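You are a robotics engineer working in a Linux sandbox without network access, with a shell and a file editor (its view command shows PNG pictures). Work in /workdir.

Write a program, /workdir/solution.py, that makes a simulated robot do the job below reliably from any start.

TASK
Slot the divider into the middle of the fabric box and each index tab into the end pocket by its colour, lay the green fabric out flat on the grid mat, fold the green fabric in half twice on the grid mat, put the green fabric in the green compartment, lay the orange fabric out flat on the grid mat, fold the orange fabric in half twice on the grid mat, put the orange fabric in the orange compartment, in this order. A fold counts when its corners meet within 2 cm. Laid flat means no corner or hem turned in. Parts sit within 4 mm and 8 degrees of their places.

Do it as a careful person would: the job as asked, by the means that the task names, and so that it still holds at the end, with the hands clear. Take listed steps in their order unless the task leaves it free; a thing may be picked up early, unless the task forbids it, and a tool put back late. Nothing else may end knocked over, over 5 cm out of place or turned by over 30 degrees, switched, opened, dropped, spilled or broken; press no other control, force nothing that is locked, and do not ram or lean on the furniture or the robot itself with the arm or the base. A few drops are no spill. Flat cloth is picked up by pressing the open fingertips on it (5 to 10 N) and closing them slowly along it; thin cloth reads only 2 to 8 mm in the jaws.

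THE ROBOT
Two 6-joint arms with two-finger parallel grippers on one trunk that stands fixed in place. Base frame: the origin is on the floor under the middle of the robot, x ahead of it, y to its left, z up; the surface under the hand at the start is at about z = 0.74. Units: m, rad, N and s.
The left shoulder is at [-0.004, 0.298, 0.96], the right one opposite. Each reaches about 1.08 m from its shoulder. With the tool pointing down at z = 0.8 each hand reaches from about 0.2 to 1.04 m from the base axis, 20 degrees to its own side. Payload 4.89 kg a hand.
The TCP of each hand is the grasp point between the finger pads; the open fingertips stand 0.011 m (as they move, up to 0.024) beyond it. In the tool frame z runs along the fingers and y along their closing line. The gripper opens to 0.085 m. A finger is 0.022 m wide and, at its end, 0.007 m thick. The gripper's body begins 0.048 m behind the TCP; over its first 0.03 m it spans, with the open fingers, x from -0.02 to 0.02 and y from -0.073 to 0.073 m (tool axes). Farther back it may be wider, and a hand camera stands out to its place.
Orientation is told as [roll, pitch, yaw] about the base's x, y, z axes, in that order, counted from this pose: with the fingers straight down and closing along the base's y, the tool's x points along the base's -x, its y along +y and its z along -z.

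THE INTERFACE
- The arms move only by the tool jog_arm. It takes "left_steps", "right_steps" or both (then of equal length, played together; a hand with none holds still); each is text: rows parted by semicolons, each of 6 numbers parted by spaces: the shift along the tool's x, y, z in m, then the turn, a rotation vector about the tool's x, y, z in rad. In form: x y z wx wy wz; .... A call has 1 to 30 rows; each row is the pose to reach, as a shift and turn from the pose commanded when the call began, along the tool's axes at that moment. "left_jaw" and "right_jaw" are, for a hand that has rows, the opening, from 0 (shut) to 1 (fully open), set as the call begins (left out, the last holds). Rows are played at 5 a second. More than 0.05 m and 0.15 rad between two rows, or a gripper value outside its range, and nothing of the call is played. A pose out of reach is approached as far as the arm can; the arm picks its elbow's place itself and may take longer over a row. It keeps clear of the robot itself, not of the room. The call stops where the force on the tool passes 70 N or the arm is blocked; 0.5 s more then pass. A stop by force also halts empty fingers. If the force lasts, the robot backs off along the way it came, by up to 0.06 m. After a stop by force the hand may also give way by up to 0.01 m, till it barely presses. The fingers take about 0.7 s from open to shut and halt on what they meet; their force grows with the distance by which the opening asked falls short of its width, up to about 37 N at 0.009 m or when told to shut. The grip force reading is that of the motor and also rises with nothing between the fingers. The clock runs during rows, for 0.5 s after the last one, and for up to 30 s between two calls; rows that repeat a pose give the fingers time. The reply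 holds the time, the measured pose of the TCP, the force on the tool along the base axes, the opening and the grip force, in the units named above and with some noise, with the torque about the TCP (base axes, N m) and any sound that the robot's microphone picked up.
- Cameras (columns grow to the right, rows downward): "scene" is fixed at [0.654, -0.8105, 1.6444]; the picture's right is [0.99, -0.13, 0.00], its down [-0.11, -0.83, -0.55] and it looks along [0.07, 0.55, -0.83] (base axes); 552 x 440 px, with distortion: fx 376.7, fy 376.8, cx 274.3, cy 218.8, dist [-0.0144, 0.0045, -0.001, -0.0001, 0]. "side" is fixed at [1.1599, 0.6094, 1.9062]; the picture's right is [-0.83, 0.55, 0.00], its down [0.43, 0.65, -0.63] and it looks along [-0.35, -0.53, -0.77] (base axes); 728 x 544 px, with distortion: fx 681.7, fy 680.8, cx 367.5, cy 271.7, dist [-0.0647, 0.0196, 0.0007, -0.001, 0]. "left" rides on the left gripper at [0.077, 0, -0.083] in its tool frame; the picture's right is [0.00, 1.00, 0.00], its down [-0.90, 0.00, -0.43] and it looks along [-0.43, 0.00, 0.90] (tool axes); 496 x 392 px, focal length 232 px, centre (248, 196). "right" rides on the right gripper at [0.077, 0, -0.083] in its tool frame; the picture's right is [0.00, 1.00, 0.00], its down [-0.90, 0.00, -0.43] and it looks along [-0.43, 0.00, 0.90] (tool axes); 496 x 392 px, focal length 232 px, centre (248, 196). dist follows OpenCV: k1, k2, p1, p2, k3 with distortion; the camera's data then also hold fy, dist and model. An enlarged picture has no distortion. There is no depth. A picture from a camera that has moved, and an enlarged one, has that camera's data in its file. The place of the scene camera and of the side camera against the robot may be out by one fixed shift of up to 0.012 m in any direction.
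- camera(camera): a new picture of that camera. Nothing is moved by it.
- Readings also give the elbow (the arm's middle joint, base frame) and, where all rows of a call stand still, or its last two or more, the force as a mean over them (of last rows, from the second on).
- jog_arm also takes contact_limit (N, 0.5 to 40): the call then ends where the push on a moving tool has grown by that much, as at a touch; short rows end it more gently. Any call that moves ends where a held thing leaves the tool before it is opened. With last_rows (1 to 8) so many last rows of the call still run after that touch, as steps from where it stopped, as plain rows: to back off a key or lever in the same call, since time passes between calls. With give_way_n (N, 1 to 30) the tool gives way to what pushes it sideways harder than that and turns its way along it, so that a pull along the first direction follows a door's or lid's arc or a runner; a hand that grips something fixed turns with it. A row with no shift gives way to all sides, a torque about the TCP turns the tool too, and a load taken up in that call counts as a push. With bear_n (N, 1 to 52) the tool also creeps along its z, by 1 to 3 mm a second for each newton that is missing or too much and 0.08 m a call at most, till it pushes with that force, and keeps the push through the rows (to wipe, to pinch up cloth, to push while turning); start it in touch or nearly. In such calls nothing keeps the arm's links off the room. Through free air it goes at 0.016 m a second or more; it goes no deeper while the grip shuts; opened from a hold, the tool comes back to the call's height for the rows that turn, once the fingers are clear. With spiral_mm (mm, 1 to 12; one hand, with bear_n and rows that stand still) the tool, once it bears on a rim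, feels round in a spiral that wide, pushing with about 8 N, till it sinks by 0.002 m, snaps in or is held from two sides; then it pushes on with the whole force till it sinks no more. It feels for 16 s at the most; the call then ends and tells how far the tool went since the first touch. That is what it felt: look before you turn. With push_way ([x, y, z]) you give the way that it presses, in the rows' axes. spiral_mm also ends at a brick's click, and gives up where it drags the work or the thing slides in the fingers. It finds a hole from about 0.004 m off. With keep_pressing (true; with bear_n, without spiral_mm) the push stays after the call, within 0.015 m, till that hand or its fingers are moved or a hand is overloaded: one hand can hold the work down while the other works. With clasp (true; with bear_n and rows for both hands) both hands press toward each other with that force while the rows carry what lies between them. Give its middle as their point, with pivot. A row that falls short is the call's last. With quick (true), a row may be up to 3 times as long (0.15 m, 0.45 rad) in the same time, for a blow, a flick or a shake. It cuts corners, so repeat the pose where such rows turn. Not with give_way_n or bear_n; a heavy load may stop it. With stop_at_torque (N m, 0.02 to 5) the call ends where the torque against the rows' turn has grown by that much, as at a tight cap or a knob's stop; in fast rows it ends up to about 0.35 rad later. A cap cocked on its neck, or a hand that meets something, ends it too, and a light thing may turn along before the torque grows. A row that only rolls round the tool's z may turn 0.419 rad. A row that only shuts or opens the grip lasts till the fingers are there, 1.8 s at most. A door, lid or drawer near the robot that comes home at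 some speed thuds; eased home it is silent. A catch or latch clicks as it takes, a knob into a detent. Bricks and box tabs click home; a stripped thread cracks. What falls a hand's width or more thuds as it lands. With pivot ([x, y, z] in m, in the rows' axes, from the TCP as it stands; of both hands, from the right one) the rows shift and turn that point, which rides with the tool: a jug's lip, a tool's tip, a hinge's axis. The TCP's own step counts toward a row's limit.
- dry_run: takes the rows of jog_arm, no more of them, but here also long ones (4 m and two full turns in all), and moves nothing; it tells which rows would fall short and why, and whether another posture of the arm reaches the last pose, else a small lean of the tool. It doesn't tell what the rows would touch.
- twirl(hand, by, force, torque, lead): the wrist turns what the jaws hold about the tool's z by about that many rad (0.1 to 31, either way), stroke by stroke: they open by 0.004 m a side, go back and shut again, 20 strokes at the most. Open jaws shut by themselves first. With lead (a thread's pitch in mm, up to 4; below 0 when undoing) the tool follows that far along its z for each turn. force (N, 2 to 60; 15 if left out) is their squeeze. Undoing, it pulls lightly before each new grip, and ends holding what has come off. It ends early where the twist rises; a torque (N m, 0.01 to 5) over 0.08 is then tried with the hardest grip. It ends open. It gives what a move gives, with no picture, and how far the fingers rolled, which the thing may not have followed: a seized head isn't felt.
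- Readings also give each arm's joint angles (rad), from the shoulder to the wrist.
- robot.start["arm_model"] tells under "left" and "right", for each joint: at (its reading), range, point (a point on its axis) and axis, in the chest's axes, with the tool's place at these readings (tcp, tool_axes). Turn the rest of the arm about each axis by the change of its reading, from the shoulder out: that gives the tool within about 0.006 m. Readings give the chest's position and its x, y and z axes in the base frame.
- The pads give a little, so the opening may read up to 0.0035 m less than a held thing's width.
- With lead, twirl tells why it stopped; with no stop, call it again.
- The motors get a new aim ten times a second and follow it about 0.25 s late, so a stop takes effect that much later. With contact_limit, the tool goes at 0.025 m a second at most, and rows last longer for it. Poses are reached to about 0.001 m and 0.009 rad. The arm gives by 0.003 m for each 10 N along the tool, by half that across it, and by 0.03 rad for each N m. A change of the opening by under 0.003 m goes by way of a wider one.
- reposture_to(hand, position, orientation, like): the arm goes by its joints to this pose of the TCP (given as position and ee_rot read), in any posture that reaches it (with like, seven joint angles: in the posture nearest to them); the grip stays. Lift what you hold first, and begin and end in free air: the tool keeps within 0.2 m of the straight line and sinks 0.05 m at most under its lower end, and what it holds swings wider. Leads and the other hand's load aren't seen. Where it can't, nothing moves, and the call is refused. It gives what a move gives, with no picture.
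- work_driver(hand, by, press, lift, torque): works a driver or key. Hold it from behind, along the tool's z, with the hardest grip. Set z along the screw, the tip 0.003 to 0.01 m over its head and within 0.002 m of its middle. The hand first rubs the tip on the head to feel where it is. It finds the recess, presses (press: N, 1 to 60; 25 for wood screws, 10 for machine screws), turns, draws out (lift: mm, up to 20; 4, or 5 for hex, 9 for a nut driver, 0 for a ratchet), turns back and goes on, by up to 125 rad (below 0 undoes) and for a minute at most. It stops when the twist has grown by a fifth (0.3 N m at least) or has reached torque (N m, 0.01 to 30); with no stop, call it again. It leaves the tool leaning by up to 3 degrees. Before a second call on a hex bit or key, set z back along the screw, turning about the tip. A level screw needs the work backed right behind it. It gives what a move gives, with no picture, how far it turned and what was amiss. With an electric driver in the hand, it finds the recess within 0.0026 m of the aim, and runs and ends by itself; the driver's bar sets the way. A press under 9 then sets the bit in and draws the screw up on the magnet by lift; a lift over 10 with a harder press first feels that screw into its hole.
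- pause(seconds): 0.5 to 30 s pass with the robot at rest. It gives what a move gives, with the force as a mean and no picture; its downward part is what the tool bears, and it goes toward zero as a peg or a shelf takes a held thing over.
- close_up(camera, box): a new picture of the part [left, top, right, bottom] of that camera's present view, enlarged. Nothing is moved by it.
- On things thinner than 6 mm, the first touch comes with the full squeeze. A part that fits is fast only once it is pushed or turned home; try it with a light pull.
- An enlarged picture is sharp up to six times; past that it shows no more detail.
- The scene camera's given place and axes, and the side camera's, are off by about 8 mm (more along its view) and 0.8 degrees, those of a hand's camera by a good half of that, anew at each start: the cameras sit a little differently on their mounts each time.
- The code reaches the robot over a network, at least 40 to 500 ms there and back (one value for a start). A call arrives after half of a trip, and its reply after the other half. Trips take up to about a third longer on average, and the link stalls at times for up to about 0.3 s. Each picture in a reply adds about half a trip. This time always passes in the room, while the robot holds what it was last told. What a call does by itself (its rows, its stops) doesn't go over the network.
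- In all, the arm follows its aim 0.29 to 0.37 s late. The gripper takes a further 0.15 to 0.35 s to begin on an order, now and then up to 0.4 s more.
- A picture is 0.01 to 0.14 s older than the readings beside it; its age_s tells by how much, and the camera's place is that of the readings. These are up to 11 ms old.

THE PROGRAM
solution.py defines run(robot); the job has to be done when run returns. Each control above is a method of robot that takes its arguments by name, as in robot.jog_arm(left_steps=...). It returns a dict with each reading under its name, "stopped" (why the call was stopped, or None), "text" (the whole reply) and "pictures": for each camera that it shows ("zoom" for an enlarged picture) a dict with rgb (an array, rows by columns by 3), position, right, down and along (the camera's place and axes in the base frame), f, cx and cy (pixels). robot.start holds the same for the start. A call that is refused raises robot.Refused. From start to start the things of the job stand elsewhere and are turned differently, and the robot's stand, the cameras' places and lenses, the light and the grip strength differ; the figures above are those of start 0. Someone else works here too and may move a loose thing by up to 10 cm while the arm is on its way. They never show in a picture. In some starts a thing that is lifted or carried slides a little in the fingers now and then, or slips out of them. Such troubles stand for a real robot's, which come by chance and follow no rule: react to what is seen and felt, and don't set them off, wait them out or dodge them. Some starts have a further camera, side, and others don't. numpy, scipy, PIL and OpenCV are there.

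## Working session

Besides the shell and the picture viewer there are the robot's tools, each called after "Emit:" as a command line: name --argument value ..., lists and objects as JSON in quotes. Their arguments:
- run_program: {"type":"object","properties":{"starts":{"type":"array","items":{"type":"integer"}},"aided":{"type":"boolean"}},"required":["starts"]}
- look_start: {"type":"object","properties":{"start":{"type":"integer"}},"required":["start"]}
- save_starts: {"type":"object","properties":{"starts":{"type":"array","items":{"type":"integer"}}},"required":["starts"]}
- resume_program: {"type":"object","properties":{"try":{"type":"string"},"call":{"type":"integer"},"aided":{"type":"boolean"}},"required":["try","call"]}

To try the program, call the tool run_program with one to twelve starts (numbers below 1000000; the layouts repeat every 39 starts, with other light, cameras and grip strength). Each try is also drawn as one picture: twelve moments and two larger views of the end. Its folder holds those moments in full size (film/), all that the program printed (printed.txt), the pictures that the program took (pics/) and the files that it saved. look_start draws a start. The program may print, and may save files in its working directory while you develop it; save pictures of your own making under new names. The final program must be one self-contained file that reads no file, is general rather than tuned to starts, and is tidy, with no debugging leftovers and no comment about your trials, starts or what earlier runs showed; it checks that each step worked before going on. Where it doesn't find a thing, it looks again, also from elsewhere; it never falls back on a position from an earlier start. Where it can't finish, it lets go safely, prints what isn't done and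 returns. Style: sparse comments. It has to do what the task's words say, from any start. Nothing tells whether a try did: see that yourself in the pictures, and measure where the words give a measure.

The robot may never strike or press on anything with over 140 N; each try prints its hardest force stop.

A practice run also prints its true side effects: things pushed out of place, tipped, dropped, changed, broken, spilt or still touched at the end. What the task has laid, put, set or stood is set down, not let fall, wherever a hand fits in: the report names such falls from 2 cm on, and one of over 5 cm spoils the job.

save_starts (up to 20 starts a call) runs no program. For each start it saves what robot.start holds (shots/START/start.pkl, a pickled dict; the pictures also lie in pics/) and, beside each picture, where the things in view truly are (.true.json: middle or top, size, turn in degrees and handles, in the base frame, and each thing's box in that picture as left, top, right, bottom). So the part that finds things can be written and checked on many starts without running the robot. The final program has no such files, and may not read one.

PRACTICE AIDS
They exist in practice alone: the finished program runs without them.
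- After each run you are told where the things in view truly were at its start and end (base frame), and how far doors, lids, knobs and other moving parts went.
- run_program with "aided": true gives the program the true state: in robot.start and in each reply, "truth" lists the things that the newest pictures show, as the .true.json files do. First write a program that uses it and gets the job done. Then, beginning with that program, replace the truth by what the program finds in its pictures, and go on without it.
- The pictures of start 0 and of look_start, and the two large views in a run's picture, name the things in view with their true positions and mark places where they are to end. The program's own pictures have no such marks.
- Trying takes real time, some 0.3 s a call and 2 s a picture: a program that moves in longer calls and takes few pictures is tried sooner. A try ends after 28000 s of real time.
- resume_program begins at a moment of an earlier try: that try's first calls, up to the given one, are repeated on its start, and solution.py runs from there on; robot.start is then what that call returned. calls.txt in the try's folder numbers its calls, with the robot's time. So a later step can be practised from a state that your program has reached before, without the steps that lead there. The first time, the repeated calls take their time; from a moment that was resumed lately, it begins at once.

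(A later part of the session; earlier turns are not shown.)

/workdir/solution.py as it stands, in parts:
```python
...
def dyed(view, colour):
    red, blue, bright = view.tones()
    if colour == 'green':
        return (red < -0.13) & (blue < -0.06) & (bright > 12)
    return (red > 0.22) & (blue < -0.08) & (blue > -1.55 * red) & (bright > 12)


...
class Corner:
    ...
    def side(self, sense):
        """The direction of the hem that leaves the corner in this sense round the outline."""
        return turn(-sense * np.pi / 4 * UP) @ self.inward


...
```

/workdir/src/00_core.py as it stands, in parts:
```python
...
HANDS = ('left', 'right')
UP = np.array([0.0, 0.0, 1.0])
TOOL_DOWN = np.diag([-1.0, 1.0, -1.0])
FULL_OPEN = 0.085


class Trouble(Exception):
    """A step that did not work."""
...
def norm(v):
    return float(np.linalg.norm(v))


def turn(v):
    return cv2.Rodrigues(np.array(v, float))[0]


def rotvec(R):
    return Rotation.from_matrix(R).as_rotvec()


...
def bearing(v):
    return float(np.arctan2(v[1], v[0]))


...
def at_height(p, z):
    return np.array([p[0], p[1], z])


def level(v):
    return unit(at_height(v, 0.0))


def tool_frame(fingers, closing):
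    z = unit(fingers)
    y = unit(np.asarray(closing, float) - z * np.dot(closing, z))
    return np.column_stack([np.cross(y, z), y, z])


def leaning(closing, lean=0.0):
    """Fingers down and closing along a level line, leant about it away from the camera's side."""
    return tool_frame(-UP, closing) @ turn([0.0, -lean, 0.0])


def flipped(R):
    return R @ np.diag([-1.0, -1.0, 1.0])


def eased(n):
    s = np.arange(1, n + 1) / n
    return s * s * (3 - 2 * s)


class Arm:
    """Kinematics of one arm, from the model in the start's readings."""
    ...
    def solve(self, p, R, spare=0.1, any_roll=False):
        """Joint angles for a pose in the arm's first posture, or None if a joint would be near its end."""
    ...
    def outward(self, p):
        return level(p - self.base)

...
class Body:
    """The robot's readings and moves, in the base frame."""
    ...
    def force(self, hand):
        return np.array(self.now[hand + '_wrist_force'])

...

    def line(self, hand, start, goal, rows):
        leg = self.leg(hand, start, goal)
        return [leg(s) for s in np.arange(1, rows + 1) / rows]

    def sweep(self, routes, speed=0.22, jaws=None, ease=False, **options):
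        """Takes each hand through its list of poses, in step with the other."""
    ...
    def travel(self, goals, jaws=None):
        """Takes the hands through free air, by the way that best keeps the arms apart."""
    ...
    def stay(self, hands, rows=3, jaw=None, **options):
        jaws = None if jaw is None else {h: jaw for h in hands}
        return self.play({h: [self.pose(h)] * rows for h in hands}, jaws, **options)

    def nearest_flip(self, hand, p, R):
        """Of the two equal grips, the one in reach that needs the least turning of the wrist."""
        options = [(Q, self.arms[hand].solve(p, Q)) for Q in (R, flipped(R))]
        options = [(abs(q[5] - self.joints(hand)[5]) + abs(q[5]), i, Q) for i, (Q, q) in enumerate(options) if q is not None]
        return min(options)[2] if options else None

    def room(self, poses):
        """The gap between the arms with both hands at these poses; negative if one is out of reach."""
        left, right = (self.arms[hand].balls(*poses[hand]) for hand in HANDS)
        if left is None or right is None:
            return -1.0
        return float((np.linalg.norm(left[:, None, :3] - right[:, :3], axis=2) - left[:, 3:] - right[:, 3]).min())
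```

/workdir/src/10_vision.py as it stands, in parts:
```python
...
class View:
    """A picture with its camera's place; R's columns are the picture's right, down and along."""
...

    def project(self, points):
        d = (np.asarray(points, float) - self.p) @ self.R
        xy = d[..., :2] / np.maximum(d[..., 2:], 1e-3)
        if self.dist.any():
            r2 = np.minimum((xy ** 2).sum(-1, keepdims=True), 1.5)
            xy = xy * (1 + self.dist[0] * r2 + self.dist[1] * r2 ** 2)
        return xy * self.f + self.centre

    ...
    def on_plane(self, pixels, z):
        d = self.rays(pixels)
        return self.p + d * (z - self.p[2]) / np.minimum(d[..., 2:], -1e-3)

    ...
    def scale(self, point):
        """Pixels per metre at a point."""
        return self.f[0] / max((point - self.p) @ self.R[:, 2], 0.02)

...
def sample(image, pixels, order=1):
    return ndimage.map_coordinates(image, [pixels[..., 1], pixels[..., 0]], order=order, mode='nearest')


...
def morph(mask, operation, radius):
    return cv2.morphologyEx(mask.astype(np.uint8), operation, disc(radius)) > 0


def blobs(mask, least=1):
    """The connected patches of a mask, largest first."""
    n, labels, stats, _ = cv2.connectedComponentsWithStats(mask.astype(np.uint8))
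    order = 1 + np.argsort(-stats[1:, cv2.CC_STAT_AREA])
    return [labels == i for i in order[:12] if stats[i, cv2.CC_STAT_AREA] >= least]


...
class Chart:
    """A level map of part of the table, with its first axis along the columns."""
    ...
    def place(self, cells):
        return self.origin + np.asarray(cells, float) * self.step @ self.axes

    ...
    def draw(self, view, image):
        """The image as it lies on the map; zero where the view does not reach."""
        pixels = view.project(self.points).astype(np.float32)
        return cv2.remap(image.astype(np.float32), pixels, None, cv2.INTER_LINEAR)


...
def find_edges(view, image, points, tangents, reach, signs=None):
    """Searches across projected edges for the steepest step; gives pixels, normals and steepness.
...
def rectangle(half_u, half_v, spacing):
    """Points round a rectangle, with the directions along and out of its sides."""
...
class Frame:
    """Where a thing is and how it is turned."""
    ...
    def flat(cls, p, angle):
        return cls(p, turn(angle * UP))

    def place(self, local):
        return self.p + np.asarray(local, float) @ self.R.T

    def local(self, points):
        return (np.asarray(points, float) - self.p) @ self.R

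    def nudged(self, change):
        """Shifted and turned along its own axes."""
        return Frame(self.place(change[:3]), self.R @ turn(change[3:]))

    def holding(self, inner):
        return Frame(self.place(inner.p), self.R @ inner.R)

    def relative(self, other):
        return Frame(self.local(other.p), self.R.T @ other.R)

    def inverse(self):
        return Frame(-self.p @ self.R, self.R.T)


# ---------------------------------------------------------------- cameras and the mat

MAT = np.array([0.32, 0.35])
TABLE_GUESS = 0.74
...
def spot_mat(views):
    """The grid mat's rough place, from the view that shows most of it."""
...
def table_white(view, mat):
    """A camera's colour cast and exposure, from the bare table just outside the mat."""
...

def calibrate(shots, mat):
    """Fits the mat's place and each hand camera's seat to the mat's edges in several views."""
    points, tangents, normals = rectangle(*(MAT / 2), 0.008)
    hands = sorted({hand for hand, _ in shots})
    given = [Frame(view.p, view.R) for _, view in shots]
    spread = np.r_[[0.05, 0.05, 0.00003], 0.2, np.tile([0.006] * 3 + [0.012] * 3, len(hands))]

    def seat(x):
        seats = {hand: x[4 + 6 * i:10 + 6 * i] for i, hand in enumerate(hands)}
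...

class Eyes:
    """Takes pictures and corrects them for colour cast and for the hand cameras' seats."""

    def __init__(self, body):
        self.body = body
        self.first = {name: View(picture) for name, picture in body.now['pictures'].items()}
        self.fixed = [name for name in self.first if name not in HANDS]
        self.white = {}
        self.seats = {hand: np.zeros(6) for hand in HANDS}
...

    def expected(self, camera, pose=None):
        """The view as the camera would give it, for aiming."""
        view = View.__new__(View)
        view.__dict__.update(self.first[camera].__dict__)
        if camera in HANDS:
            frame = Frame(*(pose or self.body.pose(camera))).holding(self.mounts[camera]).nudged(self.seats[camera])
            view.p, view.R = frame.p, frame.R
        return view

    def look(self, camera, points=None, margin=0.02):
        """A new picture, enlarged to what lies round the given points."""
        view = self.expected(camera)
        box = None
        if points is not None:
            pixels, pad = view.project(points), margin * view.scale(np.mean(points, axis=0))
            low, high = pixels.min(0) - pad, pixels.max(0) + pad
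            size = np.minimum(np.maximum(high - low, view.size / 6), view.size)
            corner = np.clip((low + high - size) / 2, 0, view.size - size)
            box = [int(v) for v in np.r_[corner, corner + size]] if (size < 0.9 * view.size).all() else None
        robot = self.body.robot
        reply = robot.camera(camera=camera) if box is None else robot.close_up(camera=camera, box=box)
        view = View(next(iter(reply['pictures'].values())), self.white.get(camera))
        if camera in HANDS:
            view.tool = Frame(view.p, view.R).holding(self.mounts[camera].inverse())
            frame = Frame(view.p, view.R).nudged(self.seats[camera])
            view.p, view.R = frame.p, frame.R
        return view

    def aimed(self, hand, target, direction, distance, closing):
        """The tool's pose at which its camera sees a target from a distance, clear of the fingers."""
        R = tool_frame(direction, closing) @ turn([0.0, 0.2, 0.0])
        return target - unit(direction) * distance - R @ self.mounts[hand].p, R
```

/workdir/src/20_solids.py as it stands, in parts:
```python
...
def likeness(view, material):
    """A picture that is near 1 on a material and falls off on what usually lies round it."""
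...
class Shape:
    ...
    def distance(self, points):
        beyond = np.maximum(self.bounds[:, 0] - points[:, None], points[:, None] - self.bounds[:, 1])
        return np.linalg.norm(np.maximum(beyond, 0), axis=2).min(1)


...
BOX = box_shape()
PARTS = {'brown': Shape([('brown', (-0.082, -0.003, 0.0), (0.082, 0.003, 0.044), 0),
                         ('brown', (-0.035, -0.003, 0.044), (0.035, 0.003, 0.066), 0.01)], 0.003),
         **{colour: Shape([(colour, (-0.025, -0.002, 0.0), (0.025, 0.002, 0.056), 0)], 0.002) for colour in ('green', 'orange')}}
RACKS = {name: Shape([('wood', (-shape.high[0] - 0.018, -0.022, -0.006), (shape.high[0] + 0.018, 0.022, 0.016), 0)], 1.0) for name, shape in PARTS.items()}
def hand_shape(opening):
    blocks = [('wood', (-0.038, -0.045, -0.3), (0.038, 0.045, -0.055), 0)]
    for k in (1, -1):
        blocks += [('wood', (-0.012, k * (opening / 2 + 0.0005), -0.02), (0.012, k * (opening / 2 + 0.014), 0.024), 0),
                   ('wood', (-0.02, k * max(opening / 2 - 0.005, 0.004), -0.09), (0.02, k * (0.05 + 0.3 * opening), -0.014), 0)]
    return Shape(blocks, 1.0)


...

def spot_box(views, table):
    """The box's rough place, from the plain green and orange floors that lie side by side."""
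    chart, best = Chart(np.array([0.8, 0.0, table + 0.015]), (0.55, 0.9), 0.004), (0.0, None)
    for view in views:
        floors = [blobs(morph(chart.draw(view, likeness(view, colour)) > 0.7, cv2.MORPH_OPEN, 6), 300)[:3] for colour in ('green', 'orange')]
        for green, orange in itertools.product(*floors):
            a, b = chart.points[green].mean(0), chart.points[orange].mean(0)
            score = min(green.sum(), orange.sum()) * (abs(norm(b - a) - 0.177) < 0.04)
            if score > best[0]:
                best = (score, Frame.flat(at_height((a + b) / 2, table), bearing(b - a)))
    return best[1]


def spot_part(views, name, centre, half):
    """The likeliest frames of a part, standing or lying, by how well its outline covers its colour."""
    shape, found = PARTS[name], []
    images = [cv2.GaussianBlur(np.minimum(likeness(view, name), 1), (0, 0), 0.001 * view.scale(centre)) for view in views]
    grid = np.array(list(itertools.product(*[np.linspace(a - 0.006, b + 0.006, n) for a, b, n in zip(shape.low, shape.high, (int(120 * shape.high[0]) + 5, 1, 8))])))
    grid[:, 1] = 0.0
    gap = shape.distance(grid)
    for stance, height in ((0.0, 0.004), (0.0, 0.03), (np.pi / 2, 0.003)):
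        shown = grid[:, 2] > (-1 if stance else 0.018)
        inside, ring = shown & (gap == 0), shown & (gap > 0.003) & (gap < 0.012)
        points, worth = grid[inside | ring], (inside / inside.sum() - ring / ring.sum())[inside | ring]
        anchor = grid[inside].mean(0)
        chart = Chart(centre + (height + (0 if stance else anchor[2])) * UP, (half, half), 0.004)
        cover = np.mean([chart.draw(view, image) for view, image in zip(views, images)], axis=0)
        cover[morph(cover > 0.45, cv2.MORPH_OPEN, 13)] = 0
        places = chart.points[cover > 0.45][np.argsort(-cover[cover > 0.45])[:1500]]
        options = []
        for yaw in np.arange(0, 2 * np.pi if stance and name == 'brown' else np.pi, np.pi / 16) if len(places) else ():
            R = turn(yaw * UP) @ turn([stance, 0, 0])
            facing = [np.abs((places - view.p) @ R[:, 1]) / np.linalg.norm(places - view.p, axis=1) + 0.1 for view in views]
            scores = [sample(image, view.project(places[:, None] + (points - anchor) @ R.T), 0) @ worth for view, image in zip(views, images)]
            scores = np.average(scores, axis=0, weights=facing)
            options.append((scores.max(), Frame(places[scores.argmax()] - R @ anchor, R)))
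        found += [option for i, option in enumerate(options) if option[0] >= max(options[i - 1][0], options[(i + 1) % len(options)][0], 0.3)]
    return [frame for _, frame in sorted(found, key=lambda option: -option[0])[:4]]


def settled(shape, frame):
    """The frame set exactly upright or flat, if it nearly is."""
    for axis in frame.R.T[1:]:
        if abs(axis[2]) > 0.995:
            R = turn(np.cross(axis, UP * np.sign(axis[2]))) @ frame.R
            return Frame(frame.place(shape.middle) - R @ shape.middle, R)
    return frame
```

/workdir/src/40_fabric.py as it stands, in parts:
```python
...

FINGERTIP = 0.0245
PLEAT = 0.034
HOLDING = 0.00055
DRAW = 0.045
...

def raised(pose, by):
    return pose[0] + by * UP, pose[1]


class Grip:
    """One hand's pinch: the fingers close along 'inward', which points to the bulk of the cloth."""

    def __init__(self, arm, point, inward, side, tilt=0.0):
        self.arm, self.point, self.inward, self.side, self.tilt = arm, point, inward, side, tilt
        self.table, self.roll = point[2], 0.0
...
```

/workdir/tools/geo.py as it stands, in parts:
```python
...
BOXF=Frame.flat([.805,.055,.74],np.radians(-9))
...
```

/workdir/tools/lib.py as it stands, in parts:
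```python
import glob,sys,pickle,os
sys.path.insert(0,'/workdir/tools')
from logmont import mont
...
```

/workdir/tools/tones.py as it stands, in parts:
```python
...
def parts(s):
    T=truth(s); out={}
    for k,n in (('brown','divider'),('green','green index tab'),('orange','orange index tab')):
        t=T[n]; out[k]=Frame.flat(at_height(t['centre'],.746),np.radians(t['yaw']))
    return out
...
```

```bash
cd /workdir; python3 - <<'E'
s=open('src/20_solids.py').read()
i=s.index('def spot_box('); j=s.index('def spot_part(')
s=s[:i]+'''def spot_box(views, table):
    """The box's likeliest frames, from the green and orange floors that lie side by side."""
    chart, found = Chart(np.array([0.8, 0.0, table + 0.015]), (0.55, 0.9), 0.004), []
    for view in views:
        masks = (morph(chart.draw(view, likeness(view, colour)) > 0.7, cv2.MORPH_CLOSE, 2) for colour in ('green', 'orange'))
        for green, orange in itertools.product(*(blobs(morph(mask, cv2.MORPH_OPEN, 6), 300)[:3] for mask in masks)):
            a, b = chart.points[green].mean(0), chart.points[orange].mean(0)
            if abs(norm(b - a) - 0.177) < 0.04:
                found.append((min(green.sum(), orange.sum()), Frame.flat(at_height((a + b) / 2, table), bearing(b - a))))
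    return [frame for _, frame in sorted(found, key=lambda option: -option[0])[:3]]


'''+s[j:]
open('src/20_solids.py','w').write(s)

s=open('src/00_core.py').read()
s=s.replace('''FULL_OPEN = 0.085
''','''FULL_OPEN = 0.085
FINGERTIP = 0.0245
''')
s=s.replace('''def eased(n):''','''def raised(pose, by):
    return pose[0] + by * UP, pose[1]


def other(hand):
    return HANDS[hand == 'left']


def eased(n):''')
i=s.index('    def nearest_flip'); j=s.index('    def room(')
s=s[:i]+'''    def settle(self, hand, p, R):
        """Makes up for what a longer move has missed."""
        for _ in range(3):
            q, Q = self.pose(hand)
            if norm(q - p) < 0.0004 and norm(rotvec(R.T @ Q)) < 0.003:
                return
            self.move(hand, p, R, 0.06)

    def in_reach(self, hand, p, R):
        """The pose leant outward no more than the reach asks."""
        arm = self.arms[hand]
        for lean in np.arange(0.0, 0.8, 0.05):
            Q = turn(lean * np.cross(arm.outward(p), UP)) @ R
            if arm.solve(p + 0.008 * arm.outward(p), Q) is not None:
                return p, Q
        raise Trouble('a place is out of reach')

'''+s[j:]
s=s.replace('''    def line(self, hand, start, goal, rows):
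        leg = self.leg(hand, start, goal)
        return [leg(s) for s in np.arange(1, rows + 1) / rows]

''','')
open('src/00_core.py','w').write(s)

s=open('src/40_fabric.py').read()
s=s.replace("FINGERTIP = 0.0245\n","").replace('''def raised(pose, by):
    return pose[0] + by * UP, pose[1]


''','')
open('src/40_fabric.py','w').write(s)

s=open('src/10_vision.py').read()
i=s.index('def calibrate('); j=s.index('class Eyes')
s=s[:i]+'''def calibrate(views, mat):
    """Fits the mat's place and a hand camera's seat to the mat's edges in several of its views."""
    points, tangents, normals = rectangle(*(MAT / 2), 0.008)
    given = [Frame(view.p, view.R) for view in views]
    spread = np.r_[0.05, 0.05, 0.2, [0.006] * 3, [0.012] * 3]

    def seat(x):
        for view, frame in zip(views, given):
            view.move_to(frame.nudged(x[3:]))
        return mat.nudged(np.r_[x[:2], 0, 0, 0, x[2]])

    def misses(x):
        placed = seat(x).place(points)
        return np.concatenate([((view.project(placed[keep]) - found) * across).sum(1) for view, (keep, found, across) in zip(views, edges)])

    x = np.zeros(len(spread))
    tones = [(view.tones(), np.sqrt(view.rgb[..., 0].astype(np.float32))) for view in views]
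    for reach in (24, 12, 6, 3, 2):
        now, edges = seat(x), []
        for view, ((red, blue, _), image) in zip(views, tones):
            found, across, steep = find_edges(view, image, now.place(points), tangents @ now.R.T, reach, normals @ now.R.T)
            inner, outer = found - 6 * across, found + 5 * across
            keep = (steep > 0.1) & (sample(blue - red, inner) > 0.2) & (np.abs(sample(blue - red, outer)) < 0.15)
            edges.append((keep, found[keep], across[keep]))
        x = least_squares(lambda x: np.r_[misses(x), 0.7 * x / spread], x, x_scale=spread, loss='soft_l1', f_scale=reach / 5, max_nfev=12).x
    if len(misses(x)) < 150 or np.median(np.abs(misses(x))) > 0.8:
        raise Trouble('the views of the mat do not agree')
    return seat(x), x[3:]


def table_edge(views, mat):
    """How far the table's near edge is from the middle of the mat; None if it is not close to the mat."""
    points = mat.place([[-MAT[0] / 2 - 0.055, v, 0] for v in np.linspace(-0.15, 0.15, 31)])
    along, inward, gaps = np.tile(mat.R[:, 1], (31, 1)), np.tile(mat.R[:, 0], (31, 1)), []
    for view in views:
        found, _, steep = find_edges(view, np.sqrt(view.tones()[2]), points, along, 0.045 * view.scale(points[15]), inward)
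        gaps.extend(-mat.local(view.on_plane(found[steep > 0.15], mat.p[2]))[:, 0])
    agreeing = max(([gap for gap in gaps if abs(gap - some) < 0.003] for some in gaps), key=len, default=[])
    return float(np.median(agreeing)) if len(agreeing) > 15 else None


'''+s[j:]
s=s.replace('''    def project(self, points):''','''    def move_to(self, frame):
        self.p, self.R = frame.p, frame.R

    def project(self, points):''')
s=s.replace('''    def inverse(self):
        return Frame(-self.p @ self.R, self.R.T)
''','''    def inverse(self):
        return Frame(-self.p @ self.R, self.R.T)

    @property
    def pose(self):
        return self.p, self.R
''')
s=s.replace('''    def expected(self, camera, pose=None):
        """The view as the camera would give it, for aiming."""
        view = View.__new__(View)
        view.__dict__.update(self.first[camera].__dict__)
        if camera in HANDS:
            frame = Frame(*(pose or self.body.pose(camera))).holding(self.mounts[camera]).nudged(self.seats[camera])
            view.p, view.R = frame.p, frame.R
        return view

''','')
s=s.replace('''        view = self.expected(camera)
        box = None
''','''        view, box = copy.copy(self.first[camera]), None
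        if camera in HANDS:
            view.move_to(Frame(*self.body.pose(camera)).holding(self.mounts[camera]).nudged(self.seats[camera]))
''')
s=s.replace('''            view.tool = Frame(view.p, view.R).holding(self.mounts[camera].inverse())
            frame = Frame(view.p, view.R).nudged(self.seats[camera])
            view.p, view.R = frame.p, frame.R
''','''            view.move_to(Frame(view.p, view.R).nudged(self.seats[camera]))
''')
open('src/10_vision.py','w').write(s)
E
cat > src/35_cell.py <<'E'


# ---------------------------------------------------------------- the table

class Cell:
    """The robot, and what it has seen on the table."""

    def __init__(self, robot):
        self.body = Body(robot)
        self.eyes = Eyes(self.body)
        self.chance = np.random.default_rng(0)
        self.mat = self.box = self.brink = None
        self.parts, self.racks = {}, {}

    def park(self, hand):
        return at_height(self.body.arms[hand].base + [0.44, -0.3 if hand == 'left' else -0.08, 0], TABLE_GUESS + 0.31), TOOL_DOWN

    def viewpoint(self, hand, target, swing, tilt, distance, roll=0.0):
        """The pose from which a hand's camera looks outward and down at a target."""
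        ahead = turn(swing * UP) @ self.body.arms[hand].outward(target)
        return self.eyes.aimed(hand, target, ahead * np.sin(tilt) - UP * np.cos(tilt), distance, turn(roll * UP) @ np.cross(UP, ahead))

    def view_of(self, target, swing, tilt, distance, roll=0.0, size=None):
        """A picture of a target by the right hand, from as near the given direction as it can get."""
        for less, more in ((1.0, 0.0), (0.7, 0.1), (0.4, 0.2), (0.0, 0.3)):
            poses = {'right': self.viewpoint('right', target, swing * less, tilt + more, distance, roll * less), 'left': self.park('left')}
            if self.body.room(poses) > 0.03:
                self.body.travel(poses, dict.fromkeys(HANDS, FULL_OPEN))
                return self.eyes.look('right', size and [target], size)
        raise Trouble('a place is out of sight')

    def touch(self, point):
        """The height of the table at a point, by feel."""
        body, (p, R) = self.body, (at_height(point, TABLE_GUESS + FINGERTIP), leaning(np.cross(UP, self.body.arms['right'].outward(point))))
        body.travel({'right': (p + 0.07 * UP, R)}, {'right': 0.02})
        body.move('right', p + 0.012 * UP, R, 0.12)
        for _ in range(4):
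            body.stay(['right'], 7, bear_n=6)
            if body.force('right')[2] > 4:
                height = body.pose('right')[0][2] - FINGERTIP + 0.0003 * body.force('right')[2]
                body.move('right', p + 0.07 * UP, R)
                return height
        raise Trouble('the table was not felt')

    def find_mat(self):
        """Finds the mat, and by it the colour casts of the cameras and the seat of the right one."""
        eyes, mat = self.eyes, spot_mat(self.eyes.first.values())
        for y in (0.0, -0.3, 0.2, None):
            if mat:
                break
            if y is None:
                raise Trouble('the mat was not found')
            mat = spot_mat([self.view_of(np.array([0.7, y, TABLE_GUESS]), 0.0, 0.3, 0.5)] + [eyes.look(camera) for camera in eyes.fixed])
        table = self.touch(mat.p)
        note('table %.4f' % table)
        views = [self.view_of(mat.p, 0.0, 0.09, 0.42)]
        mat = spot_mat(views) or mat
        mat.p[2] = table
        eyes.white['right'] = views[0].white = table_white(views[0], mat)
        eyes.white['left'] = table_white(eyes.look('left'), mat)
        if any(eyes.white[hand] is None for hand in HANDS):
            raise Trouble('the table round the mat was not seen')
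        views += [self.view_of(mat.p, *way) for way in ((1.05, 0.26, 0.33, -2.45), (-1.2, 0.26, 0.36, 2.6), (0.0, 0.44, 0.34, 2.6))]
        self.mat, eyes.seats['right'] = calibrate(views, mat)
        self.brink = table_edge(views, self.mat)
        note('mat', self.mat.p, np.degrees(bearing(self.mat.R[:, 0])), eyes.seats['right'], self.brink, eyes.white)

    def overview(self, attempt=0):
        """Two wide views of the table; further attempts look farther round the mat."""
        u, v = ((0.06, -0.03), (0.1, -0.25), (0.08, 0.2), (-0.1, -0.1))[attempt % 4]
        return [self.view_of(self.mat.place([u, v, 0]), swing, 0.5, 0.5) for swing in (0.6, -0.6)]

    def scene(self, but=None, hands=False):
        """The solid things, each as a shape and a frame."""
        things = [(BOX, self.box)] if self.box and but != 'box' else []
        things += [(PARTS[name], frame) for name, frame in self.parts.items() if name != but]
        things += [(RACKS[name], frame) for name, frame in self.racks.items()]
        return things + [(hand_shape(self.body.width(hand)), Frame(*self.body.pose(hand))) for hand in HANDS if hands]

    def spot_box(self, views):
        """Looks for the box in these views, first where it last was; what is in it moves along."""
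        for frame in ([self.box] if self.box else []) + spot_box(views, self.mat.p[2]):
            frame, share = fit(views, BOX, frame, (0.02, 0.001, 0.003, 0.05), (0.02, 0.01, 0.005, 0.0025, 0.0015), self.scene('box'))
            note('box', frame.p, np.degrees(bearing(frame.R[:, 0])).round(1), '%.2f' % share)
            if share > 0.4:
                self.move_box(frame)
                return True
        return False

    def move_box(self, frame):
        for name, part in self.parts.items():
            if self.box and (np.abs(self.box.local(part.p)) < BOX.high + 0.002).all():
                self.parts[name] = frame.holding(self.box.relative(part))
        self.box = frame

    def find_box(self, views=()):
        if not self.spot_box(views) and not any(self.spot_box(self.overview(attempt)) for attempt in (2, 0, 1)):
            raise Trouble('the box was not found')

    def find_heap(self, colour):
        """Roughly where a fabric lies."""
        chart = Chart(self.mat.p + 0.01 * UP, (0.4, 0.65), 0.004, bearing(self.mat.R[:, 0]))
        for attempt in (1, 0, 3):
            for view in self.overview(attempt):
                mask = (chart.draw(view, dyed(view, colour)) > 0.4) & self.free(chart.points)
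                for blob in blobs(morph(morph(mask, cv2.MORPH_CLOSE, 3), cv2.MORPH_OPEN, 4), 250):
                    if 0.2 < mask[blob].mean() < 0.97:
                        return chart.points[blob].mean(0)
        raise Trouble('the %s fabric was not found' % colour)

    def free(self, points):
        """Where a fabric may lie: on the mat's side of the box, and off the rack."""
        free = self.box.local(points)[..., 1] * np.sign(self.box.local(self.mat.p)[1]) > BOX.high[1] + 0.003
        for name, frame in self.racks.items():
            free &= (np.abs(frame.local(points)[..., :2]) > RACKS[name].high[:2]).any(-1)
        return free

    def clear(self, p, R, opening=0.034, but=None):
        """Whether a hand at this pose keeps off the solid things, and with all but its fingers off the table."""
        fingers = [[0, k * (opening / 2 + out), z, r] for k in (1, -1) for out, z, r in ((0.012, -0.03, 0.018), (0.002, -0.006, 0.011), (0.002, 0.009, 0.011))]
        balls = np.vstack([Arm.HAND[1:], [0, 0, -0.15, 0.05], fingers])
        centres, radii = p + balls[:, :3] @ R.T, balls[:, 3]
        if (centres[:-6, 2] - radii[:-6]).min() < self.mat.p[2] + 0.004:
            return False
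        return all((shape.distance(frame.local(centres)) > radii + 0.002).all() for shape, frame in self.scene(but))
E
cat > src/38_fitter.py <<'E'


# ---------------------------------------------------------------- fitting the divider and the tabs

NAMES = {'brown': 'divider', 'green': 'green index tab', 'orange': 'orange index tab'}
SEATS = {'brown': (0.0, 0.0, 0.006), 'green': (-0.1775, 0.0, 0.022), 'orange': (0.1775, 0.0, 0.022)}
RIM = 0.05
Hold = collections.namedtuple('Hold', 'frame width flat')


def hold(fingers, closing, tip, width, flat=False):
    """The tool's frame in a part's frame, with the fingertips at a point; 'flat' is for a part that lies."""
    R = tool_frame(fingers, closing)
    return Hold(Frame(tip - np.interp(width, [0.02, 0.036, 0.052], [FINGERTIP, 0.0235, 0.021]) * R[:, 2], R), width, flat)


def holds(name):
    """The holds in which a part can be slotted in, the most upright first."""
    width, thick, top = PARTS[name].high * [2, 2, 1]
    leans = [(np.sin(lean), np.cos(lean)) for lean in np.radians(np.arange(0, 51, 5))]
    by_faces = [hold([k * s, 0, -c], [0, side, 0], [0.012 * k * s, 0, top - 0.021 + 0.011 * s], thick)
                for s, c in leans[:8] for k in ((1, -1) if s else (1,)) for side in (1, -1)]
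    if name == 'brown':
        return by_faces
    by_edges = [hold([0, s, -c], [-1, 0, 0], [0, min(0.012 * s, 0.004), top - 0.018 + 0.011 * s], width) for s, c in leans]
    return by_edges + by_faces + [hold([0, 1, -1], [-1, 0, 0], [0, -0.0058, top - 0.017], width, True)]


HOLDS = {name: holds(name) for name in PARTS}
ACROSS = [hold([0, 1, 0], [0, 0, side], [0.058 * k, 0.003, 0.022], 0.044, True) for k in (1, -1) for side in (1, -1)]


def alike(name, frame):
    """The frames in which a part looks the same."""
    frames = [frame] if name == 'brown' else [frame, frame.nudged([0, 0, PARTS[name].high[2], np.pi, 0, 0])]
    return [Frame(frame.p, R) for frame in frames for R in (frame.R, flipped(frame.R))]


class Fitter:
    """Takes the divider and the tabs to their seats in the box."""

    def __init__(self, cell):
        self.cell, self.body, self.eyes = cell, cell.body, cell.eyes
        self.racked, self.drawn = set(PARTS), 0.0
        self.held = None

    def tool(self, hand):
        return Frame(*self.body.pose(hand))

    def seats(self, name):
        return alike(name, self.cell.box.holding(Frame.flat(SEATS[name], np.pi / 2)))[:2]

    def is_seated(self, name):
        middle = PARTS[name].middle
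        return any(norm(seat.place(middle) - frame.place(middle)) < 0.005 and norm(rotvec(seat.R.T @ frame.R)) < 0.14
                   for seat in self.seats(name) for frame in alike(name, self.cell.parts[name]))

    def refit(self, views, name, frame, spread):
        """A resting part's frame, and how sure that is."""
        others = self.cell.scene(name, hands=len(views) == 1) + [(RACKS[name], frame)] * int(frame.R[2, 2] > 0.9)
        frame, share = fit(views, PARTS[name], frame, spread, (0.008, 0.004, 0.002, 0.001), others)
        return settled(PARTS[name], frame), share

    def record(self, name, frame):
        self.cell.parts[name] = frame
        if name in self.racked:
            self.cell.racks[name] = frame

    def inspect(self, name, near):
        """Looks at a place from two sides; notes the part, and its neighbours in the rack, if it is there."""
        near = at_height(near, self.cell.mat.p[2])
        views = [self.cell.view_of(near + 0.025 * UP, swing, 0.75, 0.3, size=0.13) for swing in (0.6, -0.6)]
        found = set()
        for part in [name] + sorted(self.racked - {name}) * (name in self.racked):
            fits = [self.refit(views, part, frame, (0.008, 0.006, 0.1, 0.15)) for frame in spot_part(views, part, near, 0.16)]
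            frame, share = max(fits, key=lambda option: option[1], default=(None, 0.0))
            note('inspect', part, [round(s, 2) for _, s in fits], frame and (frame.place(PARTS[part].middle), np.degrees(bearing(frame.R[:, 0])).round(1), frame.R[2].round(2)))
            if share > 0.55:
                self.record(part, frame)
                found.add(part)
        return name in found

    def locate(self, name, views=()):
        cell, tried = self.cell, []
        if name in cell.parts and self.inspect(name, cell.parts.pop(name).p):
            return
        for attempt in range(4):
            views = views if views and not attempt else cell.overview(attempt)
            for frame in spot_part(views, name, cell.mat.p, 0.5)[:3]:
                near = frame.place(PARTS[name].middle)
                if all(norm(near - place) > 0.07 for place in tried):
                    tried.append(near)
                    if self.inspect(name, near):
                        return
        raise Trouble('the %s was not found' % NAMES[name])

    def reaches(self, hand, tool, rise, spare=0.004):
        arm = self.body.arms[hand]
        return all(arm.solve(tool.p + spare * arm.outward(tool.p) + z * UP, tool.R) is not None for z in (0.0, rise))

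    def ways_to_take(self, hand, name, options, rise=0.025):
        for way, start in itertools.product(options, alike(name, self.cell.parts[name])):
            tool, lies = start.holding(way.frame), abs(start.R[2, 1]) > 0.7
            if way.flat == lies and tool.R[2, 2] < -0.5 and self.reaches(hand, tool, rise) and self.cell.clear(*tool.pose, way.width + 0.022, name):
                yield start, way

    def seat_for(self, hand, name, grip, like):
        """Of a part's two seats, the one in reach that takes the least turning; None if neither is in reach."""
        for seat in sorted(self.seats(name), key=lambda seat: -seat.R[:, 0] @ like.R[:, 0]):
            if self.reaches(hand, seat.holding(grip), RIM + 0.004 - SEATS[name][2]):
                return seat
        return None

    def take(self, hand, name, start, way):
        """Looks once more from close by, then grips the part; gives the tool's frame in the part's."""
        body, tool = self.body, start.holding(way.frame)
        above = tool.p - 0.045 * tool.R[:, 2] + 0.025 * UP
        above = body.in_reach(hand, at_height(above, max(above[2], self.cell.mat.p[2] + 0.115)), tool.R)
        body.travel({hand: above, other(hand): self.cell.park(other(hand))}, {hand: way.width + 0.022})
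        seen, share = self.refit([self.eyes.look(hand, start.place(PARTS[name].corners), 0.03)], name, start, (0.004, 0.0005, 0.005, 0.03))
        note('last look', name, (1000 * start.local(seen.p)).round(1), '%.2f' % share)
        if share < 0.4:
            raise Trouble('the %s is no longer where it was' % NAMES[name])
        tool = seen.holding(way.frame)
        if way.flat:
            tool.p[2] += 0.002
        body.move(hand, tool.p - 0.032 * tool.R[:, 2], tool.R, 0.12)
        if body.move(hand, *tool.pose, 0.025, contact_limit=8):
            body.move(hand, *above, 0.1)
            raise Trouble('something is in the way of the fingers at the %s' % NAMES[name])
        body.settle(hand, *tool.pose)
        self.held = hand, name, way.width
        pressing = {'bear_n': 3} if way.flat else {}
        if way.flat:
            body.stay([hand], 4, **pressing)
        body.stay([hand], 5, 0.0, **pressing)
        note('gripped', body.width(hand), body.force(hand), np.degrees(np.arccos(-tool.R[2, 2])).round())
        self.check_hold()
        return seen.relative(self.tool(hand))

    def check_hold(self):
        hand, name, width = self.held
        if not max(width - 0.007, 0.001) < self.body.width(hand) < width + 0.004:
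            raise Trouble('the %s is not in the fingers' % NAMES[name])

    def carry(self, route, speed=0.15):
        stopped = self.body.sweep({self.held[0]: route}, speed)
        self.cell.parts[self.held[1]] = Frame(self.tool(self.held[0]).p, np.eye(3))
        self.check_hold()
        if stopped:
            raise Trouble(stopped)

    def lift(self):
        """Draws the part straight up, then over its neighbours."""
        hand, name, _ = self.held
        p, R = self.body.pose(hand)
        self.racked.discard(name)
        self.carry([(p + 0.022 * UP, R)], 0.06)
        self.carry([self.body.in_reach(hand, p + 0.08 * UP, R)])

    def release(self):
        (hand, _, width), self.held = self.held, None
        self.body.stay([hand], 5, max(width, self.body.width(hand)) + 0.016)
        p, R = self.body.pose(hand)
        self.body.sweep({hand: [(p - 0.03 * R[:, 2], R), self.body.in_reach(hand, p - 0.045 * R[:, 2] + 0.03 * UP, R)]}, 0.12)

    def set_down(self):
        """Lowers whatever is still held onto the mat and opens the fingers."""
        if self.held:
            body, (hand, name, _) = self.body, self.held
            p, R = body.pose(hand)
            if name not in self.racked and body.width(hand) > 0.001:
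                over = self.cell.mat.place([0, 0.05, 0.11])
                body.move(hand, *body.in_reach(hand, at_height(p, max(p[2], over[2] + 0.04)), R))
                body.travel({hand: (over, R), other(hand): self.cell.park(other(hand))})
                body.move(hand, over - 0.1 * UP, R, 0.025, contact_limit=4)
                self.cell.parts[name] = Frame(over, R)
            self.release()

    def watch_from(self, hand, pose, target):
        """Where the free hand's camera sees the target crosswise to the view of the hand that holds it."""
        watcher, options = other(hand), []
        sight = level(target - Frame(*pose).holding(self.eyes.mounts[hand]).p)
        for swing, tilt in itertools.product(np.arange(-1.8, 1.9, 0.2), (0.9, 1.05)):
            view = self.cell.viewpoint(watcher, target, swing, tilt, 0.33)
            if self.body.room({hand: pose, watcher: view}) > 0.05:
                across = abs(np.cross(level(view[1][:, 2]), sight)[2])
                options.append((min(across, 0.85) - 0.05 * abs(swing) - 0.1 * tilt, view))
        if not options:
            raise Trouble('the box is out of sight')
        return max(options, key=lambda option: option[0])[1]

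    def gauge(self, hand, name, guess):
        """A part's frame against the box, from both hands' cameras; None if the box is no longer there."""
        cell, shape, views = self.cell, PARTS[name], []
        around = np.vstack([guess.place(shape.corners), self.seats(name)[0].place(shape.corners)])
        others = cell.scene(name, hands=True)[1:]
        for camera in (hand, other(hand)):
            view = self.eyes.look(camera, around, 0.03 if name == 'brown' else 0.07)
            box, share = fit([view], BOX, cell.box, (0.004, 0.002, 0.006, 0.012), (0.008, 0.004, 0.002, 0.001), others + [(shape, guess)])
            note('register', camera, (1000 * cell.box.local(box.p)).round(1), '%.2f' % share)
            if share < 0.35:
                return None
            if camera == hand:
                cell.move_box(box)
            view.move_to(cell.box.holding(box.relative(view)))
            views.append(view)
        for reach in (0.006, 0.02):
            frame, share = fit(views, shape, guess, (reach, reach, 10 * reach, 0.03), (reach, 0.6 * reach, 0.002, 0.001), others + [(BOX, cell.box)])
            note('gauge', (1000 * guess.local(frame.p)).round(1), np.degrees(rotvec(guess.R.T @ frame.R)).round(1), (1000 * cell.box.local(frame.p)).round(1), '%.2f' % share)
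            if share > 0.5:
                return frame
        raise Trouble('the %s is not where it was expected' % NAMES[name])

    def hover(self, hand, name, grip):
        """Carries the part across the mat to just over its seat, with the other hand watching."""
        body, here = self.body, self.tool(hand)
        seat = self.seat_for(hand, name, grip, here.holding(grip.inverse()))
        if seat is None:
            raise Trouble('the seat of the %s is out of reach' % NAMES[name])
        over = raised(seat.holding(grip).pose, RIM - SEATS[name][2])
        body.travel({other(hand): self.watch_from(hand, over, seat.p + 0.04 * UP)})
        p, R = raised(over, 0.045)
        self.carry([body.in_reach(hand, p, R), body.in_reach(hand, p - 0.027 * UP, R)])

    def lower(self, hand, tool, height):
        """Lowers the part from a height over its seat till it meets something; gives the height that is left."""
        for limit, last, step in ((4, height - 0.018, 0.002), (9, 0.0005, 0.003)):
            start = self.body.pose(hand)[0][2] - tool.p[2]
            heights = np.linspace(start, last, 2 + int(abs(start - last) / step))[1:]
            stopped = self.body.play({hand: [raised(tool.pose, z) for z in heights]}, contact_limit=limit)
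            left = self.body.pose(hand)[0][2] - tool.p[2]
            note('lower', (1000 * (self.body.pose(hand)[0] - tool.p) @ self.cell.box.R).round(1), self.body.force(hand), stopped and stopped[:60])
            self.check_hold()
            if stopped and left > height - 0.016:
                break
        return left

    def insert(self, hand, name, grip):
        body, cell, height = self.body, self.cell, RIM + 0.003 - SEATS[name][2]
        self.hover(hand, name, grip)
        for attempt in range(5):
            part = self.gauge(hand, name, self.tool(hand).holding(grip.inverse()))
            self.check_hold()
            if part is None:
                if not cell.spot_box([self.eyes.look(other(hand))]):
                    raise Trouble('the box is no longer where it was')
                self.carry([body.in_reach(hand, *raised(body.pose(hand), 0.04))])
                self.hover(hand, name, grip)
                continue
            grip = part.relative(self.tool(hand))
            seat = max(self.seats(name), key=lambda seat: seat.R[:, 0] @ part.R[:, 0])
            aside = np.sign(SEATS[name][0]) * 0.0005 + cell.chance.uniform(-0.001, 0.001) * min(attempt, 1)
            tool = Frame(seat.p + aside * cell.box.R[:, 0], seat.R).holding(grip)
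            if not self.reaches(hand, tool, height, -0.004):
                raise Trouble('the seat of the %s is out of reach' % NAMES[name])
            body.settle(hand, *raised(tool.pose, height))
            if self.lower(hand, tool, height) < 0.012:
                self.release()
                cell.parts[name] = seat
                cell.parts[name] = self.gauge(hand, name, seat) or Frame(tool.p, seat.R)
                return
            self.carry([raised(body.pose(hand), height + 0.004 - body.pose(hand)[0][2] + tool.p[2])], 0.06)
        raise Trouble('the %s does not go into its seat' % NAMES[name])

    def meeting(self, name, way):
        """A frame over the mat in which the left hand can take the part from the right, and its hold."""
        for yaw, tilt, k, second in itertools.product((0.0, 0.3, -0.3), (0.8, 0.6, 1.0), (1, -1), HOLDS[name][:2]):
            up, back = (turn(yaw * UP) @ turn([angle, 0, 0]) @ UP for angle in (-tilt, np.pi / 2 - tilt))
            frame = Frame(self.cell.mat.place([-0.05, 0.05 + 0.04 * k, 0.12]), np.column_stack([np.cross(up, back), -back, up]))
            poses = {'right': frame.holding(way.frame).pose, 'left': frame.holding(second.frame).pose}
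            if self.body.room(poses) > -0.004 and self.seat_for('left', name, second.frame, frame):
                return frame, second
        return None

    def hand_over(self, name, grip, frame, way):
        body, tool = self.body, frame.holding(way.frame)
        body.travel({'right': frame.holding(grip).pose, 'left': (tool.p - 0.08 * tool.R[:, 2], tool.R)}, {'left': 0.03})
        body.settle('right', *frame.holding(grip).pose)
        self.check_hold()
        seen, share = fit([self.eyes.look('left', frame.place(PARTS[name].corners), 0.03)], PARTS[name], frame, (0.004, 0.004, 0.03, 0.03),
                          (0.008, 0.004, 0.002), self.cell.scene(name, hands=True)[-2:])
        note('meeting', (1000 * frame.local(seen.p)).round(1), '%.2f' % share)
        tool = (seen if share > 0.4 else frame).holding(way.frame)
        body.move('left', tool.p - 0.035 * tool.R[:, 2], tool.R, 0.1)
        blocked = body.move('left', *tool.pose, 0.025, contact_limit=5)
        if not blocked:
            body.stay(['left'], 5, 0.0)
        note('handed', blocked, body.width('left'), body.force('left'))
        if blocked or abs(body.width('left') - way.width) > 0.004:
            body.move('left', tool.p - 0.08 * tool.R[:, 2], tool.R, 0.05, 0.03)
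            raise Trouble('the left hand missed the %s' % NAMES[name])
        self.release()
        self.held = 'left', name, way.width
        body.travel({'right': self.cell.park('right')})
        self.carry([body.in_reach('left', self.cell.mat.place([0, 0.1, 0.15]), self.seat_for('left', name, way.frame, frame).holding(way.frame).R)])
        return way.frame

    def draw_rack(self):
        """Slides the rack nearer by one of its parts, no more than brings them all into reach."""
        cell = self.cell
        middle = np.mean([cell.parts[name].p for name in self.racked], axis=0)
        out = self.body.arms['right'].outward(middle)
        for shift, swing in itertools.product(np.arange(0.012, 0.041 - self.drawn, 0.007), (0.0, 0.12, -0.12, 0.24, -0.24)):
            move = Frame.flat(middle - shift * out, swing).holding(Frame.flat(-middle, 0.0))
            if all(any(self.reaches('right', move.holding(start).holding(way.frame), 0.025, 0.011) and self.seat_for('right', name, way.frame, start)
                       for way in HOLDS[name] if not way.flat for start in alike(name, cell.parts[name])[:2]) for name in self.racked):
                for name in sorted(self.racked, reverse=True)[::-1]:
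                    for start, way in self.ways_to_take('right', name, HOLDS[name], 0.0):
                        note('draw', name, shift, swing)
                        self.take('right', name, start, way)
                        self.drawn += shift + 0.2 * abs(swing)
                        self.body.move('right', *move.holding(self.tool('right')).pose, 0.02, contact_limit=12)
                        self.release()
                        return
        raise Trouble('the rack is out of reach')

    def attempt(self, name):
        for start, way in self.ways_to_take('right', name, HOLDS[name]):
            if self.seat_for('right', name, way.frame, start):
                grip = self.take('right', name, start, way)
                self.lift()
                return self.insert('right', name, grip)
        for start, way in self.ways_to_take('right', name, ACROSS if name == 'brown' else ()):
            if self.meeting(name, way):
                grip = self.take('right', name, start, way)
                self.lift()
                return self.insert('left', name, self.hand_over(name, grip, *self.meeting(name, way)))
        if name not in self.racked:
            raise Trouble('the %s cannot be gripped where it is' % NAMES[name])
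        return self.draw_rack()

    def slot(self, name):
        cell, last = self.cell, None
        for attempt in range(7):
            if cell.box is None or isinstance(last, Trouble):
                views = cell.overview()
                cell.find_box(views)
                self.locate(name, views)
            elif attempt or name not in cell.parts:
                self.locate(name)
            try:
                last = self.is_seated(name) or self.attempt(name)
            except Trouble as trouble:
                note('TROUBLE', trouble)
                last = trouble
                self.set_down()
            if last in (None, True) and self.is_seated(name):
                return
        raise last or Trouble('the %s does not sit in its seat' % NAMES[name])
E
cat > mk.sh <<'E'
cat src/[0-9]*.py src/dev.py body.py > solution.py
python3 -m py_compile solution.py
E
cat > src/dev.py <<'E'

import os, pickle, time, sys, traceback
START=int(os.getcwd().split('start')[-1].split('_')[0]) if 'start' in os.getcwd() else 0
np.set_printoptions(precision=4,suppress=True,linewidth=200)
LOG=[]; T0=time.time(); BODY=[]
def note(*a):
    with open('notes.txt','a') as f: print('[%d %.0f #%d]'%(BODY[0].robot._n if BODY else 0,BODY[0].now['time'] if BODY else 0,len(LOG)),*a,file=f)
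_init=Body.__init__
def init(s,r): _init(s,r); BODY[:]=[s]
Body.__init__=init
_look=Eyes.look
def look(self,camera,points=None,margin=0.02,tag=''):
    v=_look(self,camera,points,margin); d=dict(v.__dict__); d['known']={}; f=sys._getframe(1)
    while f.f_code.co_name in('view_of','<listcomp>','look_down'): f=f.f_back
    LOG.append(dict(tag=tag or f.f_code.co_name,cam=camera,view=d,colour=getattr(f.f_locals.get('self'),'colour',None),name=f.f_locals.get('name'),pic=dict(rgb=v.rgb),read={k:x for k,x in self.body.now.items() if k not in('pictures','text')}))
    v.index=len(LOG)-1
    return v
Eyes.look=look
_fit=fit
def fit(views,shape,frame,spread,reaches,others=()):
    r=_fit(views,shape,frame,spread,reaches,others); nm=lambda s:([k for k in PARTS if PARTS[k] is s]+['box']*(s is BOX)+[s.bounds])[0]
    if views and hasattr(views[-1],'index'): LOG[views[-1].index].setdefault('fits',[]).append(dict(views=[(v.index,v.p,v.R) for v in views],shape=nm(shape),guess=frame.pose,spread=spread,reaches=reaches,others=[(nm(s),f.pose) for s,f in others],got=r[0].pose,share=r[1]))
    return r
def savelog(): pickle.dump(LOG,open('log.pkl','wb'))
def thing(tr,name):
    for t in tr or []:
        if t['name']==name: return t
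def mark(x,key='grips'):
    for e in LOG[::-1]:
        if e['tag']=='survey': e[key]=x; break
_play=Body.play
def play(self,paths,jaws=None,**o):
    r=_play(self,paths,jaws,**o)
    for h,pa in paths.items():
        p,R=self.pose(h); dp=norm(p-pa[-1][0]); dr=norm(rotvec(R.T@pa[-1][1]))
        if 'contact_limit' not in o and (r or ((dp>0.008 or dr>0.04) and 'bear_n' not in o)): note('OFF',h,'%.4f %.3f'%(dp,dr),r)
    return r
Body.play=play
E
cp body.py body_rigid20.py
cat > t_plan.py <<'E'
import sys; sys.path.insert(0,'/workdir/tools')
from tones import *
import lib; lib.note=lambda *a:None
for s in range(39):
    c=Cell(type('R',(),{'start':start(s)})); c.mat=Frame.flat([.725,-.226,.74],np.radians(-9)); c.box=BOXF; f=Fitter(c); o=''
    for n,F in parts(s).items(): f.record(n,F)
    def plan(n):
        for st,w in f.ways_to_take('right',n,HOLDS[n]):
            if f.seat_for('right',n,w.frame,st): return st,w
    class Stop(Exception): pass
    def take(h,n,st,w): raise Stop(n,w)
    f.take=take
    for n in PARTS:
        p=plan(n)
        if p:
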